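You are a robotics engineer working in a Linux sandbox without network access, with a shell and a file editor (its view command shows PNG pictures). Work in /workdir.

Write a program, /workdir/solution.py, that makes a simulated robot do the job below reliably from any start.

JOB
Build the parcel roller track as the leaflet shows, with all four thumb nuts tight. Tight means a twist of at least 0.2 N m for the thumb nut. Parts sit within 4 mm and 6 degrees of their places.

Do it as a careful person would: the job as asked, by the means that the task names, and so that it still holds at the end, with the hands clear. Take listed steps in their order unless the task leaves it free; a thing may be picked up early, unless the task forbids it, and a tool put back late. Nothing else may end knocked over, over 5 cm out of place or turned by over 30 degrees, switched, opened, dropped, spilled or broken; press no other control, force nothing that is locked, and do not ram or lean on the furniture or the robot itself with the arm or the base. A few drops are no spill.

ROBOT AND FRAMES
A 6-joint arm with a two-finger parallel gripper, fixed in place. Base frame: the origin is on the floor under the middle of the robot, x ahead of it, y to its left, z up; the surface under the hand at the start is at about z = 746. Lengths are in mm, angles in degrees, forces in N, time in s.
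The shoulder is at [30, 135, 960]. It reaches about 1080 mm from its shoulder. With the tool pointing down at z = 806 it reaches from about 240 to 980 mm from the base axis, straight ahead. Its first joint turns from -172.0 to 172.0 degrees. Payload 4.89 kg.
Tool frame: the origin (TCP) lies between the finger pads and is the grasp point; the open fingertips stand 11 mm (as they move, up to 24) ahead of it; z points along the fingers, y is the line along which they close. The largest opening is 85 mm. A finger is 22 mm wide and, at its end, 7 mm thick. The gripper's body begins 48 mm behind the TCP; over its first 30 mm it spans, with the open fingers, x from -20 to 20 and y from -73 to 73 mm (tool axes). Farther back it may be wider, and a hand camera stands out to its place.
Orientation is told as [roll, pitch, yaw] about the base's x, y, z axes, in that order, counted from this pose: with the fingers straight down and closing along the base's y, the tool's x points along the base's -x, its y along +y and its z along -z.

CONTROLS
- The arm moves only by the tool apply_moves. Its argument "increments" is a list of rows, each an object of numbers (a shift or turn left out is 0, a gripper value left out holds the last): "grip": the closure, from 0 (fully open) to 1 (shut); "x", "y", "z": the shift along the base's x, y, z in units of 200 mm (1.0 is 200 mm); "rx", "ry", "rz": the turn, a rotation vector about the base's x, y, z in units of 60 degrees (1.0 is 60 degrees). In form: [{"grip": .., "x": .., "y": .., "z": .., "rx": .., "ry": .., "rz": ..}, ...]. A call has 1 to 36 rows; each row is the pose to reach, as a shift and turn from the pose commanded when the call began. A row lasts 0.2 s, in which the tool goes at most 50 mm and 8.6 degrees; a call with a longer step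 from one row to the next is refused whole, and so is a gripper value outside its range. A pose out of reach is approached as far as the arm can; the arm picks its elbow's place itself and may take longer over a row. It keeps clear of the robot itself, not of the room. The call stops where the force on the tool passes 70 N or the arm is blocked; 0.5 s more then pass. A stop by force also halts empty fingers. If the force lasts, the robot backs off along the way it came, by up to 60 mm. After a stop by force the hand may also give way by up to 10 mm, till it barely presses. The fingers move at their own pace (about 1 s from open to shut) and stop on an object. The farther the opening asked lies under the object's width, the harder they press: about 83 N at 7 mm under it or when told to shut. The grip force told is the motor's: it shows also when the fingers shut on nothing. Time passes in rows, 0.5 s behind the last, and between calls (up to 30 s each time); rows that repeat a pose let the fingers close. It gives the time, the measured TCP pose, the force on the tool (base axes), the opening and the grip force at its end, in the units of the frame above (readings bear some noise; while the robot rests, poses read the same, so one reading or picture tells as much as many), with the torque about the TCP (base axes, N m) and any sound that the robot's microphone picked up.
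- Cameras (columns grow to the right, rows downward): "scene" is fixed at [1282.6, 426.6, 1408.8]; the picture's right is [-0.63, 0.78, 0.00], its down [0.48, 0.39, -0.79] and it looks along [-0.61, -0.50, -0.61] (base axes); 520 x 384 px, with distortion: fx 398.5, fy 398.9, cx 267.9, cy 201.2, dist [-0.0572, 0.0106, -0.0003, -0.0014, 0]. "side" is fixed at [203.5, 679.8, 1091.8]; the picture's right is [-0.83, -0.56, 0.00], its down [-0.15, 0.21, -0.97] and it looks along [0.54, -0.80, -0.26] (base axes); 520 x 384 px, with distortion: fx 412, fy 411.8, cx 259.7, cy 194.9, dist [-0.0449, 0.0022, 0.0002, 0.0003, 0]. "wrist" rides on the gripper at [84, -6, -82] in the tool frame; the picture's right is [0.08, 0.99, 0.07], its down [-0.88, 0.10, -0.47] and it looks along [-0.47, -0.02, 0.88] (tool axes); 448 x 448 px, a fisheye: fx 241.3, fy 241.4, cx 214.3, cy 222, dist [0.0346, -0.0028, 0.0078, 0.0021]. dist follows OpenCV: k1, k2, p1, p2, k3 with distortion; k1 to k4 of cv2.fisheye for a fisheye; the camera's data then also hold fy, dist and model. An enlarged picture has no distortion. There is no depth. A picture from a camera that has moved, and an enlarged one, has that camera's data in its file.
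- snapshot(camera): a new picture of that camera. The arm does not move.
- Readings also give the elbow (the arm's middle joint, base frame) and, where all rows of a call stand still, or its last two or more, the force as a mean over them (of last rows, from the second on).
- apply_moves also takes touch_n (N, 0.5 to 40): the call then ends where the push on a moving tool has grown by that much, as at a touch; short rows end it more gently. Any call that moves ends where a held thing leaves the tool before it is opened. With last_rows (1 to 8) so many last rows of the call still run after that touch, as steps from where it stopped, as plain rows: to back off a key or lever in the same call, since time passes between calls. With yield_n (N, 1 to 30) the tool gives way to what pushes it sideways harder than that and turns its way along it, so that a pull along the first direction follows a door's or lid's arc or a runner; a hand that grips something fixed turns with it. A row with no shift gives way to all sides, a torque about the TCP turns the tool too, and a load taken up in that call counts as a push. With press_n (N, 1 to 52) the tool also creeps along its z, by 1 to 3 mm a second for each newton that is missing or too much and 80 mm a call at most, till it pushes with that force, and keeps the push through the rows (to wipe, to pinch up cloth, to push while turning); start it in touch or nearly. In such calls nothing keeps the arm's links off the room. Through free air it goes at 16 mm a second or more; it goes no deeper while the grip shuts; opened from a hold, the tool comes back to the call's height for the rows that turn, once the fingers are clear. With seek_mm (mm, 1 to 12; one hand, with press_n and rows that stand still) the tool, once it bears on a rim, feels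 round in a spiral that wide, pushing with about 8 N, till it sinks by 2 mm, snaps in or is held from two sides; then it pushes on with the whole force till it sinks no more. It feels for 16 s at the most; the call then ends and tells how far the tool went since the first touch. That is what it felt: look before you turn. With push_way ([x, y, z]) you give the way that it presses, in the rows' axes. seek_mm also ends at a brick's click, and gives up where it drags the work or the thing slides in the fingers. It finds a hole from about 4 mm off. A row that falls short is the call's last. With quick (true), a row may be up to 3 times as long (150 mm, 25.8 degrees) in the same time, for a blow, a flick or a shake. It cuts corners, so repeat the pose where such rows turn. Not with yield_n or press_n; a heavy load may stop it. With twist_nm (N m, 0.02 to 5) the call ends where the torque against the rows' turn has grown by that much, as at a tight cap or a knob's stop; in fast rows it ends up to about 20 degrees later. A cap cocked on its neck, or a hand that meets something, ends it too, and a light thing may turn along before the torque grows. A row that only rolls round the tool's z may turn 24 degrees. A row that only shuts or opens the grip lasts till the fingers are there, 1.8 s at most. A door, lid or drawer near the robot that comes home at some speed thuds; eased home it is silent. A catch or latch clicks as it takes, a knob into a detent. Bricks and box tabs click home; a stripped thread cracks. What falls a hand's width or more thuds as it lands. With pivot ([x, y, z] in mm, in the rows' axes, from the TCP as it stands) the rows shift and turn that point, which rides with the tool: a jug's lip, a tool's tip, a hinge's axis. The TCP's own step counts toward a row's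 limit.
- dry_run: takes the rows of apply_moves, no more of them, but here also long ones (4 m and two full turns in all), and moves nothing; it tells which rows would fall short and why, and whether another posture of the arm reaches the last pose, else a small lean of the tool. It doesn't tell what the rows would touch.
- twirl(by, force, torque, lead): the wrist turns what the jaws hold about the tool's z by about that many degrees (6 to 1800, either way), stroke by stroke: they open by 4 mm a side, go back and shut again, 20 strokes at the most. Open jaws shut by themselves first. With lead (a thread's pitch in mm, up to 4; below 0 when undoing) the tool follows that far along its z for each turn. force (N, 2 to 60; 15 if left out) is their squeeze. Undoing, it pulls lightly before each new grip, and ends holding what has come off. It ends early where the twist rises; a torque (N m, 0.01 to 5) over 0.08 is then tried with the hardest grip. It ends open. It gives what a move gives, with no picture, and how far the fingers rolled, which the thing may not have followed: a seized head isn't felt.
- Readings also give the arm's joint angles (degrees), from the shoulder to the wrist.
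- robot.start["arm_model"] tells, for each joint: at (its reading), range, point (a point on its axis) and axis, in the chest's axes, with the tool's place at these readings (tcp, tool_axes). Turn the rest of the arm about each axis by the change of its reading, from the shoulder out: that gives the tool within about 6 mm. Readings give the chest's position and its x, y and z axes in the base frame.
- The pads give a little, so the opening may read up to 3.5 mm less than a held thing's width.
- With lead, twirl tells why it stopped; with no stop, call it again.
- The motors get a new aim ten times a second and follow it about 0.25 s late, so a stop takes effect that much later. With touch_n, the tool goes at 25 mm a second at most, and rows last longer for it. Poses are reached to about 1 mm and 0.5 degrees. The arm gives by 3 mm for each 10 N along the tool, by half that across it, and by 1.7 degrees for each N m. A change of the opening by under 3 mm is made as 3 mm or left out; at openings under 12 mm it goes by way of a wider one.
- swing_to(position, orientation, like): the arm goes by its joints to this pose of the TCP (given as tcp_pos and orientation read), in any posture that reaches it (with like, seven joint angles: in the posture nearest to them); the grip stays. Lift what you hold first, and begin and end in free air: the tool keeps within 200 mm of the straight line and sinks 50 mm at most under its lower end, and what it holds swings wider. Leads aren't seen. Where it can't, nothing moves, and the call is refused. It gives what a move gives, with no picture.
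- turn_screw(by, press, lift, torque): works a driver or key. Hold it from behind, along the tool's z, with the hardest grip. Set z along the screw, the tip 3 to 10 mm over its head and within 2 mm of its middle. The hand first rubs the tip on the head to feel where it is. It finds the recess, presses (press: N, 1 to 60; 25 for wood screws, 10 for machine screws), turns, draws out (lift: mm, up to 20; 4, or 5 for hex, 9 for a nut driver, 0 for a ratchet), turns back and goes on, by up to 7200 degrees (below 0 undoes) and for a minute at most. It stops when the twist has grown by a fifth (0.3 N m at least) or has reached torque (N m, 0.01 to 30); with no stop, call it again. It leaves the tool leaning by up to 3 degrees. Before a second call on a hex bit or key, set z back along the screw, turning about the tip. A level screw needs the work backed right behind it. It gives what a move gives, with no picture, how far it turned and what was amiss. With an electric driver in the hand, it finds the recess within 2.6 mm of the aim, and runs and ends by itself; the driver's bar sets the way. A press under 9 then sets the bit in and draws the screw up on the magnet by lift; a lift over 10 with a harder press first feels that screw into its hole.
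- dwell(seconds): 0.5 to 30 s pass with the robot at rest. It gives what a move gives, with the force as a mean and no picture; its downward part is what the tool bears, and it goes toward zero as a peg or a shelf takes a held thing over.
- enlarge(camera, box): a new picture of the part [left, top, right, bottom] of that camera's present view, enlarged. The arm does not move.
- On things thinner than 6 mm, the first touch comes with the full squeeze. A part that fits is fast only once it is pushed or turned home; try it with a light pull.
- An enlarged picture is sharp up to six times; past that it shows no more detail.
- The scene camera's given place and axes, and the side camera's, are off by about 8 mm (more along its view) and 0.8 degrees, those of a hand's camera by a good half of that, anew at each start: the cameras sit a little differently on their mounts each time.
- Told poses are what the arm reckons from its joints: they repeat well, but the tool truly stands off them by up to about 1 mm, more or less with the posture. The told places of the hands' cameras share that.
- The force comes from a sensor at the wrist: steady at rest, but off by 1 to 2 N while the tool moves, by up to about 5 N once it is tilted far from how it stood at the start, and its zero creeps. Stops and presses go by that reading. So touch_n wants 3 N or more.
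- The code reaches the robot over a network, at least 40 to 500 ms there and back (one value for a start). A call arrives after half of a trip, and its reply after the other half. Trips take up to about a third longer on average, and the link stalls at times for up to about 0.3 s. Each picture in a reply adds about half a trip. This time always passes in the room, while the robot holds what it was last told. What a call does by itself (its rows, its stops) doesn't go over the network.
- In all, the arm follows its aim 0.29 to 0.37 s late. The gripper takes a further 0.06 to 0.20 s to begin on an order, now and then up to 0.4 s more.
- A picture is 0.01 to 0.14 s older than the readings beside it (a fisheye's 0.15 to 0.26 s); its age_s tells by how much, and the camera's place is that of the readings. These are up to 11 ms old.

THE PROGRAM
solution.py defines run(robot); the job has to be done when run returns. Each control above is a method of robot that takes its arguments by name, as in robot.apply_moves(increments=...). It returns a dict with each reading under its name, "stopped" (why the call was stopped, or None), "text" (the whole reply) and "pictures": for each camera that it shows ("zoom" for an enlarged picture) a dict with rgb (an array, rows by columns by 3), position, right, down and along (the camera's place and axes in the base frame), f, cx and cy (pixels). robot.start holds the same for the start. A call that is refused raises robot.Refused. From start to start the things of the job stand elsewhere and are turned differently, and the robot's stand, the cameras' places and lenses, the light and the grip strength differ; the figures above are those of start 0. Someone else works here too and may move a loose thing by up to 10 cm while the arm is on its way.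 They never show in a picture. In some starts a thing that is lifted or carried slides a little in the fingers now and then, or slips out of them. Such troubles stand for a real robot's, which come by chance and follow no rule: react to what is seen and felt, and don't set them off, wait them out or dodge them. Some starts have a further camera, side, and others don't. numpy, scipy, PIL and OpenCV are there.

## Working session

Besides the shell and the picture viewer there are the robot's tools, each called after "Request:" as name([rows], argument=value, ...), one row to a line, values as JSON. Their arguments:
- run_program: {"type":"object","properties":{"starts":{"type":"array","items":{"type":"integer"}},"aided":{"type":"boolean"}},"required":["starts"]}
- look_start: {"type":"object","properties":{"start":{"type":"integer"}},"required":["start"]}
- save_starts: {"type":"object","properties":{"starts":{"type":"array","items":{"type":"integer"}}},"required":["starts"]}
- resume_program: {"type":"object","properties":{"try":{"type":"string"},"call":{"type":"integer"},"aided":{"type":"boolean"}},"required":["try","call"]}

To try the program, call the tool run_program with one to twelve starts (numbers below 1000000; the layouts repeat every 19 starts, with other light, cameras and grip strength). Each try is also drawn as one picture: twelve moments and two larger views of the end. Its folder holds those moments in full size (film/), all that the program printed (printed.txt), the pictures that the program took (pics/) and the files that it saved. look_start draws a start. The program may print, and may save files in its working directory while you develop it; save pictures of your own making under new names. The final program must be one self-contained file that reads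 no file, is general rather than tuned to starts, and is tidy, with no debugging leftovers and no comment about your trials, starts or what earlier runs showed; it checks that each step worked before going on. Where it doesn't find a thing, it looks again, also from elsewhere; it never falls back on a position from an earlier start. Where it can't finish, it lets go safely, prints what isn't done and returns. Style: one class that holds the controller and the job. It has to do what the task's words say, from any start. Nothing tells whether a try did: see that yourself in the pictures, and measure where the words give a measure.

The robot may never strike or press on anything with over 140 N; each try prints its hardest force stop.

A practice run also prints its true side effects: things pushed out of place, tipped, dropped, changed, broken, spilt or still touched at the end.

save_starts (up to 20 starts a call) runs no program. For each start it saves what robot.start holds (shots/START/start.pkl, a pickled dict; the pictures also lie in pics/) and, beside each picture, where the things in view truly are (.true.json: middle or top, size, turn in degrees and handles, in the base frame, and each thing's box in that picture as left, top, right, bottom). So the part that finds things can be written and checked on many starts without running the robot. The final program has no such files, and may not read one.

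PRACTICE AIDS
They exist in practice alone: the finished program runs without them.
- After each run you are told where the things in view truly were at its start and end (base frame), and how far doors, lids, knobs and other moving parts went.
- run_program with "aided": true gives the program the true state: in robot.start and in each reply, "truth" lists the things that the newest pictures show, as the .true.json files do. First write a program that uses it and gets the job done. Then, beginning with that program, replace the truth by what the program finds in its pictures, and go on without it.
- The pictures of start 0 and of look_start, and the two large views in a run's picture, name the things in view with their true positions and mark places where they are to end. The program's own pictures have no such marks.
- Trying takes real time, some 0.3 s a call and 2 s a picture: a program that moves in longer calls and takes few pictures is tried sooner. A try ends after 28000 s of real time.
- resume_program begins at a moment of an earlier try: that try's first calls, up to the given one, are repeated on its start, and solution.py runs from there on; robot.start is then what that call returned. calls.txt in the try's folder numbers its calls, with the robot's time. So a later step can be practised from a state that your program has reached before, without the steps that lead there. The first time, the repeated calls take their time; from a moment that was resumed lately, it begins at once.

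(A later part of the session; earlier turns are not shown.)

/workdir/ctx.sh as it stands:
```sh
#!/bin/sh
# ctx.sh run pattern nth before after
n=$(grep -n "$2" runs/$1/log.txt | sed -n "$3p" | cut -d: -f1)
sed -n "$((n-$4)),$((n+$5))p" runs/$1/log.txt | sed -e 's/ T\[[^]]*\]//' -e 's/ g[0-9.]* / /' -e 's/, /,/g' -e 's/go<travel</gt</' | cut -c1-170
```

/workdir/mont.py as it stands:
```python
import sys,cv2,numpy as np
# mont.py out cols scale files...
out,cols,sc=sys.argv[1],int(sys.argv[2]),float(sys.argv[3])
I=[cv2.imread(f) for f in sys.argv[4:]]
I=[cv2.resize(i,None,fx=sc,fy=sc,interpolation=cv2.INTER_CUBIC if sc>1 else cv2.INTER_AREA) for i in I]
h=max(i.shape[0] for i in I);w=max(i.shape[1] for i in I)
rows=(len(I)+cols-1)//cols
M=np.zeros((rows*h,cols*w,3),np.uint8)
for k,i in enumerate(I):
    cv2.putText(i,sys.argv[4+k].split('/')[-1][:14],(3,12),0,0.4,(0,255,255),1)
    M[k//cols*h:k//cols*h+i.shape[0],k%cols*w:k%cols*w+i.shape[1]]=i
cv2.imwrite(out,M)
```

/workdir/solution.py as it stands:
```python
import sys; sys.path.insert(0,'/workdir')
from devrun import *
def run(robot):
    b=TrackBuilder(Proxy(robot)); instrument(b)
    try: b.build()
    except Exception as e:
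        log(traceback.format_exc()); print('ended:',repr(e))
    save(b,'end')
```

Request:
run_program(starts=[0,7,9,10,18])

```text
start 0: the program ran to its end; ended at 2200 s after 999 calls; force stops 0; side effects: none; picture: runs/019_start0/film.png
truly, at the start (base frame, mm): track frame middle [694.0, -120.0, 786.0], turned 91.0 degrees; steel roller middle [554.0, 167.0, 768.0], turned 14.0 degrees; steel roller middle [595.0, 178.0, 768.0], turned 14.0 degrees; steel roller middle [678.0, 199.0, 768.0], turned 14.0 degrees; steel roller middle [719.0, 209.0, 768.0], turned 14.0 degrees; steel roller middle [761.0, 219.0, 768.0], turned 14.0 degrees; steel roller middle [637.0, 188.0, 768.0], turned 14.0 degrees; brake roller middle [802.0, 230.0, 768.0], turned 14.0 degrees; steel roller middle [843.0, 240.0, 768.0], turned 14.0 degrees; spacer middle [523.0, -560.0, 778.0], turned 177.0 degrees; spacer middle [566.0, -573.0, 778.0], turned -164.0 degrees; spacer middle [604.0, -543.0, 778.0], turned -171.0 degrees; spacer middle [656.0, -555.0, 778.0], turned -16.0 degrees; guide rail middle [689.0, -350.0, 769.0], turned -1.0 degrees; guide rail middle [650.0, -434.0, 769.0], turned 172.0 degrees; end stop middle [773.0, -546.0, 789.0], turned 93.0 degrees
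truly, at the end (base frame, mm): track frame middle [694.0, -120.0, 786.0], turned 91.0 degrees; steel roller middle [697.0, -245.0, 780.0], turned 91.0 degrees; steel roller middle [696.0, -203.0, 780.0], turned 91.0 degrees; steel roller middle [694.0, -118.0, 780.0], turned 91.0 degrees; steel roller middle [693.0, -74.0, 780.0], turned 91.0 degrees; steel roller middle [691.0, 11.0, 780.0], turned 91.0 degrees; steel roller middle [695.0, -160.0, 780.0], turned 91.0 degrees; brake roller middle [691.0, -32.0, 780.0], turned 91.0 degrees; steel roller middle [698.0, -287.0, 780.0], turned 91.0 degrees; spacer middle [772.0, -1.0, 778.0], turned -121.0 degrees; spacer middle [616.0, -238.0, 778.0], turned -104.0 degrees; spacer middle [610.0, -6.0, 778.0], turned -110.0 degrees; spacer middle [778.0, -235.0, 778.0], turned 45.0 degrees; guide rail middle [613.0, -122.0, 807.0], turned -89.0 degrees; guide rail middle [775.0, -119.0, 807.0], turned 91.0 degrees; end stop middle [689.0, 50.0, 795.0], turned 91.0 degrees
Setback: the end stop isn't where it was seen.
Setback: the thumb nut isn't between the fingers.
Setback: the thumb nut isn't where it was seen.
Setback: the fingers met something beside the thumb nut.
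Setback: the fingers met something beside the thumb nut.
Setback: the fingers met something beside the thumb nut.
Setback: the fingers met something beside the thumb nut.
Setback: the fingers met something beside the thumb nut.
Setback: the fingers met something beside the thumb nut.
Setback: the fingers met something beside the thumb nut.
Setback: the fingers met something beside the thumb nut.
Setback: the fingers met something beside the thumb nut.
Setback: the fingers met something beside the thumb nut.
Setback: the fingers met something beside the thumb nut.
Not done: 1 x steel roller.

start 7: the program ran to its end; ended at 2672 s after 1149 calls; force stops 0; side effects: none; picture: runs/019_start7/film.png
truly, at the start (base frame, mm): track frame middle [764.0, 73.0, 785.0], turned -74.0 degrees; steel roller middle [692.0, 405.0, 768.0], turned -154.0 degrees; steel roller middle [540.0, 332.0, 768.0], turned 26.0 degrees; steel roller middle [502.0, 314.0, 768.0], turned 26.0 degrees; steel roller middle [654.0, 387.0, 768.0], turned 26.0 degrees; steel roller middle [578.0, 350.0, 768.0], turned -154.0 degrees; steel roller middle [731.0, 423.0, 768.0], turned 26.0 degrees; brake roller middle [616.0, 368.0, 768.0], turned 26.0 degrees; steel roller middle [769.0, 442.0, 768.0], turned 26.0 degrees; spacer middle [629.0, -363.0, 770.0], turned 91.0 degrees; spacer middle [721.0, -370.0, 778.0], turned -80.0 degrees; spacer middle [776.0, -393.0, 778.0], turned 32.0 degrees; spacer middle [900.0, -303.0, 778.0], turned 6.0 degrees; guide rail middle [759.0, -174.0, 769.0], turned -152.0 degrees; guide rail middle [762.0, -273.0, 769.0], turned -157.0 degrees; end stop middle [909.0, -331.0, 789.0], turned 111.0 degrees
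truly, at the end (base frame, mm): track frame middle [763.0, 73.0, 785.0], turned -74.0 degrees; steel roller middle [683.0, 405.0, 768.0], turned -154.0 degrees; steel roller middle [731.0, 193.0, 780.0], turned 106.0 degrees; steel roller middle [741.0, 151.0, 780.0], turned 106.0 degrees; steel roller middle [718.0, 233.0, 780.0], turned 106.0 degrees; steel roller middle [574.0, 348.0, 768.0], turned -154.0 degrees; steel roller middle [765.0, 70.0, 780.0], turned -74.0 degrees; brake roller middle [613.0, 367.0, 768.0], turned 26.0 degrees; steel roller middle [752.0, 111.0, 780.0], turned 106.0 degrees; spacer middle [629.0, -363.0, 770.0], turned 91.0 degrees; spacer middle [721.0, -370.0, 778.0], turned -80.0 degrees; spacer middle [776.0, -393.0, 778.0], turned 32.0 degrees; spacer middle [900.0, -303.0, 778.0], turned 6.0 degrees; guide rail middle [759.0, -174.0, 769.0], turned -152.0 degrees; guide rail middle [762.0, -273.0, 769.0], turned -157.0 degrees; end stop middle [909.0, -331.0, 789.0], turned 111.0 degrees
Setback: the steel roller isn't where it was seen.
Setback: the steel roller isn't in its place.
Setback: the steel roller doesn't go into its place.
Setback: the steel roller doesn't go into its place.
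Setback: the steel roller doesn't go into its place.
Setback: the steel roller doesn't go into its place.
Setback: the steel roller doesn't go into its place.
Setback: the steel roller doesn't go into its place.
Setback: the steel roller doesn't go into its place.
Setback: the steel roller doesn't go into its place.
Setback: the steel roller doesn't go into its place.
Setback: the steel roller doesn't go into its place.
Setback: the steel roller doesn't go into its place.
Not done: 3 x steel roller, 1 x brake roller, 1 x end stop, 4 x spacer, 2 x guide rail, 4 x thumb nut.

start 9: the program ran to its end; ended at 1773 s after 964 calls; force stops 0; side effects: none; picture: runs/019_start9/film.png
truly, at the start (base frame, mm): track frame middle [814.0, 57.0, 788.0], turned -61.0 degrees; steel roller middle [545.0, 351.0, 770.0], turned 8.0 degrees; steel roller middle [627.0, 370.0, 770.0], turned 9.0 degrees; steel roller middle [670.0, 369.0, 770.0], turned 8.0 degrees; steel roller middle [711.0, 375.0, 770.0], turned -172.0 degrees; steel roller middle [753.0, 381.0, 770.0], turned 8.0 degrees; steel roller middle [795.0, 387.0, 770.0], turned 8.0 degrees; brake roller middle [587.0, 357.0, 770.0], turned 8.0 degrees; steel roller middle [836.0, 392.0, 770.0], turned 8.0 degrees; spacer middle [622.0, -298.0, 772.0], turned -115.0 degrees; spacer middle [742.0, -398.0, 780.0], turned -170.0 degrees; spacer middle [697.0, -437.0, 780.0], turned -24.0 degrees; spacer middle [868.0, -290.0, 780.0], turned -21.0 degrees; guide rail middle [780.0, -210.0, 771.0], turned -167.0 degrees; guide rail middle [793.0, -273.0, 771.0], turned -161.0 degrees; end stop middle [927.0, -341.0, 791.0], turned 103.0 degrees
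truly, at the end (base frame, mm): track frame middle [813.0, 60.0, 788.0], turned -62.0 degrees; steel roller middle [874.0, -54.0, 782.0], turned -62.0 degrees; steel roller middle [776.0, 132.0, 782.0], turned -62.0 degrees; steel roller middle [756.0, 169.0, 782.0], turned -62.0 degrees; steel roller middle [815.0, 58.0, 782.0], turned 118.0 degrees; steel roller middle [795.0, 94.0, 782.0], turned -62.0 degrees; steel roller middle [834.0, 21.0, 782.0], turned -62.0 degrees; brake roller middle [854.0, -17.0, 782.0], turned -62.0 degrees; steel roller middle [737.0, 206.0, 782.0], turned -62.0 degrees; spacer middle [795.0, -80.0, 780.0], turned -41.0 degrees; spacer middle [938.0, -5.0, 780.0], turned -97.0 degrees; spacer middle [831.0, 199.0, 780.0], turned 49.0 degrees; spacer middle [689.0, 124.0, 780.0], turned 38.0 degrees; guide rail middle [884.0, 97.0, 809.0], turned 117.0 degrees; guide rail middle [742.0, 22.0, 809.0], turned 118.0 degrees; end stop middle [892.0, -89.0, 797.0], turned 118.0 degrees
Setback: the steel roller isn't where it was seen.
Setback: the track frame isn't seen.
Not done: 1 x steel roller, 1 x guide rail.

start 10: the program ran to its end; ended at 1463 s after 786 calls; force stops 0; side effects: none; picture: runs/019_start10/film.png
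truly, at the start (base frame, mm): track frame middle [671.0, 32.0, 797.0], turned -88.0 degrees; steel roller middle [558.0, 398.0, 780.0], turned -14.0 degrees; steel roller middle [596.0, 388.0, 780.0], turned -14.0 degrees; steel roller middle [674.0, 369.0, 780.0], turned 166.0 degrees; steel roller middle [712.0, 359.0, 780.0], turned -14.0 degrees; steel roller middle [751.0, 349.0, 780.0], turned -14.0 degrees; steel roller middle [635.0, 379.0, 780.0], turned -14.0 degrees; brake roller middle [790.0, 339.0, 780.0], turned -14.0 degrees; steel roller middle [828.0, 329.0, 780.0], turned -14.0 degrees; spacer middle [501.0, -376.0, 790.0], turned -165.0 degrees; spacer middle [487.0, -412.0, 790.0], turned 60.0 degrees; spacer middle [544.0, -342.0, 790.0], turned 73.0 degrees; spacer middle [583.0, -397.0, 790.0], turned 150.0 degrees; guide rail middle [626.0, -219.0, 776.0], turned -170.0 degrees; guide rail middle [595.0, -299.0, 781.0], turned 176.0 degrees; end stop middle [691.0, -428.0, 800.0], turned 84.0 degrees
truly, at the end (base frame, mm): track frame middle [668.0, 36.0, 797.0], turned -89.0 degrees; steel roller middle [665.0, 153.0, 792.0], turned -89.0 degrees; steel roller middle [666.0, 113.0, 792.0], turned -89.0 degrees; steel roller middle [668.0, 33.0, 792.0], turned 91.0 degrees; steel roller middle [670.0, -87.0, 792.0], turned -89.0 degrees; steel roller middle [669.0, -7.0, 792.0], turned -89.0 degrees; steel roller middle [667.0, 73.0, 792.0], turned -89.0 degrees; brake roller middle [668.0, -47.0, 792.0], turned -89.0 degrees; steel roller middle [664.0, 193.0, 792.0], turned -89.0 degrees; spacer middle [590.0, 144.0, 790.0], turned -109.0 degrees; spacer middle [745.0, -73.0, 790.0], turned 115.0 degrees; spacer middle [593.0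, -75.0, 790.0], turned 115.0 degrees; spacer middle [743.0, 146.0, 790.0], turned -151.0 degrees; guide rail middle [592.0, 35.0, 817.0], turned 91.0 degrees; guide rail middle [744.0, 36.0, 817.0], turned 90.0 degrees; end stop middle [669.0, -124.0, 806.0], turned 91.0 degrees
Setback: the steel roller isn't in its place.
Setback: the track frame isn't seen.
Setback: the thumb nut has slipped out of the fingers.
Setback: the track frame isn't seen.
Setback: the track frame isn't seen.
Setback: the thumb nut doesn't go into its place.
Setback: the thumb nut isn't between the fingers.
Setback: the thumb nut isn't where it was seen.
Setback: the fingers met something beside the thumb nut.
Setback: the track frame isn't seen.
Setback: the track frame isn't seen.
Setback: the track frame isn't seen.
Setback: the track frame isn't seen.
Not done: 3 x thumb nut.

start 18: the program ran to its end; ended at 1434 s after 554 calls; force stops 0; side effects: none; picture: runs/019_start18/film.png
truly, at the start (base frame, mm): track frame middle [577.0, -249.0, 782.0], turned -112.0 degrees; steel roller middle [586.0, 46.0, 765.0], turned 169.0 degrees; steel roller middle [548.0, 53.0, 765.0], turned -11.0 degrees; steel roller middle [625.0, 39.0, 765.0], turned -11.0 degrees; steel roller middle [664.0, 31.0, 765.0], turned -11.0 degrees; steel roller middle [703.0, 24.0, 765.0], turned -11.0 degrees; steel roller middle [741.0, 17.0, 765.0], turned -11.0 degrees; brake roller middle [509.0, 60.0, 765.0], turned 169.0 degrees; steel roller middle [780.0, 9.0, 765.0], turned -11.0 degrees; spacer middle [313.0, -577.0, 775.0], turned 122.0 degrees; spacer middle [294.0, -649.0, 753.0], turned 169.0 degrees; spacer middle [389.0, -604.0, 775.0], turned -21.0 degrees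; spacer middle [449.0, -620.0, 775.0], turned 101.0 degrees; guide rail middle [502.0, -466.0, 766.0], turned 167.0 degrees; guide rail middle [463.0, -531.0, 766.0], turned 162.0 degrees; end stop middle [535.0, -642.0, 785.0], turned 72.0 degrees
truly, at the end (base frame, mm): track frame middle [577.0, -249.0, 782.0], turned -112.0 degrees; steel roller middle [574.0, 49.0, 765.0], turned 169.0 degrees; steel roller middle [535.0, 55.0, 765.0], turned 170.0 degrees; steel roller middle [578.0, -252.0, 777.0], turned 68.0 degrees; steel roller middle [590.0, -214.0, 777.0], turned -112.0 degrees; steel roller middle [605.0, -178.0, 777.0], turned -112.0 degrees; steel roller middle [620.0, -141.0, 777.0], turned -112.0 degrees; brake roller middle [501.0, 61.0, 765.0], turned 170.0 degrees; steel roller middle [634.0, -104.0, 777.0], turned -112.0 degrees; spacer middle [313.0, -577.0, 775.0], turned 122.0 degrees; spacer middle [294.0, -649.0, 753.0], turned 169.0 degrees; spacer middle [389.0, -604.0, 775.0], turned -21.0 degrees; spacer middle [449.0, -620.0, 775.0], turned 101.0 degrees; guide rail middle [502.0, -466.0, 766.0], turned 167.0 degrees; guide rail middle [463.0, -531.0, 766.0], turned 162.0 degrees; end stop middle [535.0, -642.0, 785.0], turned 72.0 degrees
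Setback: the steel roller isn't in its place.
Setback: the steel roller doesn't go into its place.
Setback: the steel roller doesn't go into its place.
Setback: the fingers can't get at the steel roller.
Setback: the fingers met something beside the steel roller.
Setback: the steel roller doesn't go into its place.
Setback: the fingers can't get at the steel roller.
Setback: the fingers can't get at the steel roller.
Setback: the steel roller doesn't go into its place.
Setback: the steel roller doesn't go into its place.
Setback: the steel roller doesn't go into its place.
Setback: the fingers can't get at the steel roller.
Not done: 3 x steel roller, 1 x brake roller, 1 x end stop, 4 x spacer, 2 x guide rail, 4 x thumb nut.
```

```bash
cd /workdir; ./ctx.sh 019_start18 "PRINT" 1 8 0; ./ctx.sh 019_start7 "PRINT" 2 8 0; for s in 0 7 9 10 18; do grep -h LEAFLET runs/019_start$s/log.txt; grep "fit:is_seated.*roller" runs/019_start$s/log.txt | head -8 | sed 's/.* m\(0.[0-9]*\).*/\1/' | tr '\n' ' '; echo; done
```

```text
#130 t239 grip<let_go 2r d[0.0,0.0,0.0]  p[575.9,-251.6,794.1] o[0.3,0.0,-21.7] F[-0.2,0.0,0.8] w29.5 
#131 t240 go<let_go 6r d[0.0,0.0,60.0]  p[575.7,-251.7,854.0] o[0.2,0.0,-21.7] F[0.4,-0.3,-0.1] w29.5 
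   fit:sight_frame49 frame m0.94 sc0.00 at[576.0,-248.7,744.0] d[-0.16,0.05,-0.0] a[0.0,0.0,-0.0]
   fit:is_seated50 steel roller m0.65 sc0.00 at[575.9,-251.8,775.9] d[0.93,-0.54,-0.01] a[0.0,0.0,0.0]
#134 t243 gt<look_from 7r d[67.1,31.0,55.9]  p[642.3,-220.3,910.5] o[-20.2,-0.1,-23.5] F[0.6,-1.7,0.5] w84.8 
#136 t245 gt<look_from 8r d[-70.2,-50.6,17.8]  p[572.4,-271.0,928.0] o[10.1,-17.2,-23.7] F[-1.2,1.1,0.7] w84.8 
   pin51 steel roller m0.63 sc0.00 at[577.5,-251.4,771.5] d[2.6,-0.09,-4.39] a[-0.0,-0.0,-0.1]
   fit:examine52 steel roller m0.66 sc0.00 at[577.6,-251.4,771.6] d[0.05,-0.05,0.11] a[-0.0,-0.0,-0.0]
PRINT Setback: the steel roller isn't in its place.
#208 t363 grip<let_go 2r d[0.0,0.0,0.0]  p[764.1,70.2,798.0] o[0.2,3.5,16.4] F[0.2,0.8,1.0] w31.7 
#209 t365 go<let_go 6r d[0.0,0.0,60.0]  p[764.1,70.1,858.3] o[0.2,3.5,16.4] F[0.5,1.1,-0.2] w31.7 
   fit:sight_frame80 frame m0.98 sc0.00 at[762.7,72.5,745.3] d[-0.68,-0.28,-0.0] a[0.0,0.0,-0.2]
   fit:is_seated81 steel roller m0.64 sc0.00 at[762.9,69.5,779.5] d[-0.66,-0.11,0.02] a[0.0,-0.0,0.4]
#212 t368 gt<look_from 8r d[44.5,55.6,58.7]  p[809.3,126.0,917.3] o[-20.1,0.0,5.4] F[1.2,-0.7,0.7] w85.1 
#214 t370 gt<look_from 8r d[-37.7,-79.4,15.7]  p[771.5,46.4,933.0] o[9.7,-16.9,5.4] F[-0.1,2.4,0.8] w85.1 
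   pin82 steel roller m0.58 sc0.00 at[763.8,68.4,776.0] d[0.24,-1.21,-3.41] a[0.0,-0.0,-0.2]
   fit:examine83 steel roller m0.58 sc0.00 at[764.0,68.5,775.9] d[0.12,0.08,-0.08] a[-0.0,0.0,-0.0]
PRINT Setback: the steel roller isn't in its place.
LEAFLET [([905.0, -196.1, 745.1], 2, 107)]
0.75 0.78 0.81 0.73 0.78 0.69 0.85 0.87 
LEAFLET [([959.1, 40.4, 745.3], 26, 42)]
0.78 0.50 0.62 0.69 0.64 
LEAFLET [([1009.1, -23.1, 748.3], -2, 17)]
0.91 0.72 0.76 0.72 0.82 0.84 0.79 0.92 
LEAFLET [([886.8, -76.7, 758.9], -12, 100)]
0.80 0.69 0.73 0.67 0.66 0.62 0.75 0.68 
LEAFLET [([765.0, -301.0, 744.0], -6, 56)]
0.81 0.72 0.64 0.71 0.65 
```

```bash
cd /workdir && python mont.py pics/m.png 1 1 runs/019_start18/ov/051.jpg runs/019_start7/ov/082.jpg; python mont.py pics/m2.png 2 1 runs/019_start18/ov/050.jpg runs/019_start7/ov/081.jpg
```

```text
(no output)
```

View /workdir/pics/m.png

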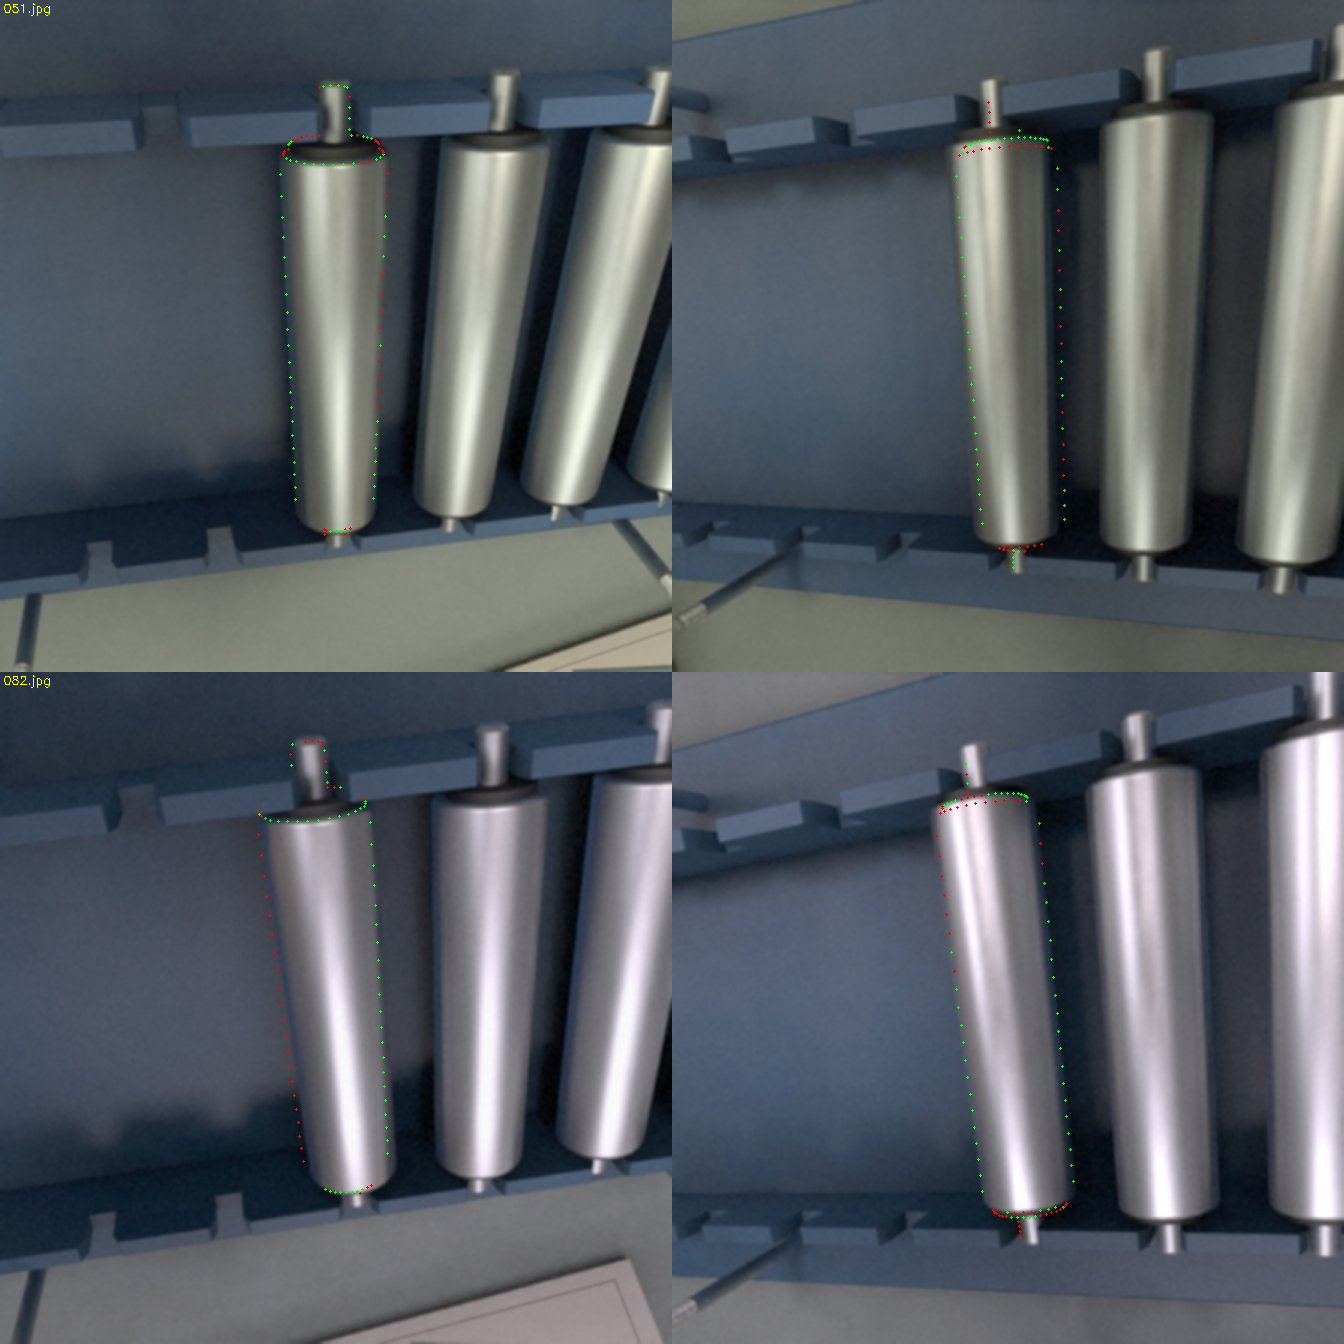

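View /workdir/pics/m2.png

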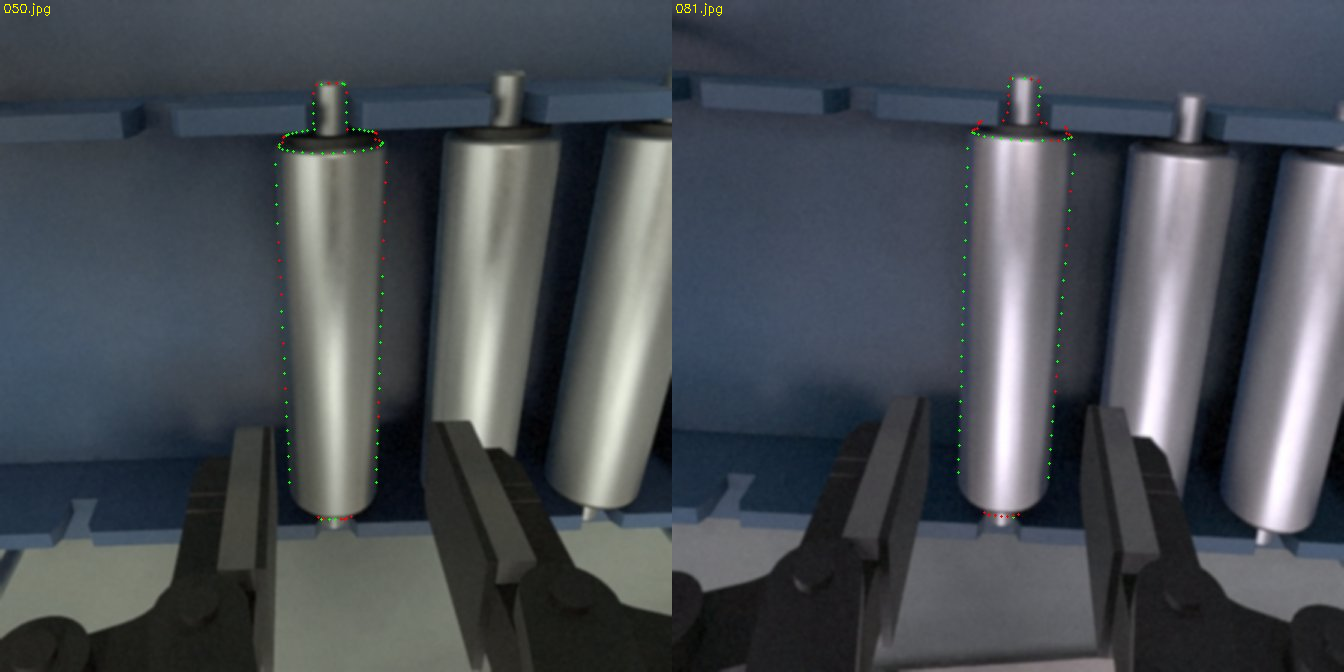

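```bash
cd /workdir && ls && wc -l src/*.py && cat build.sh
```

```text
__pycache__
base.py
build.sh
cal.pkl
cal3.npy
collect.py
ctx.sh
dev.py
devrun.py
drv_full.py
geo0.py
geo1.py
geo2.py
mont.py
old_d_job.py
pics
runs
scan0.pkl
scan1.pkl
shots
solution.py
src
src_v1
start0
summ.py
summ2.py
t1.py
t10.py
t11.py
t12.py
t13.py
t2.py
t20.py
t21.py
t22.py
t3.py
t4.py
t5.py
t6.py
t7.py
t8.py
t9.py
  403 src/a_vision.py
  157 src/b_find.py
   61 src/c_arm.py
  685 src/d_job.py
 1306 total
#!/bin/sh
cd /workdir && cat src/a_vision.py src/b_find.py src/c_arm.py src/d_job.py > solution.py && python -m py_compile solution.py && wc -l solution.py
```

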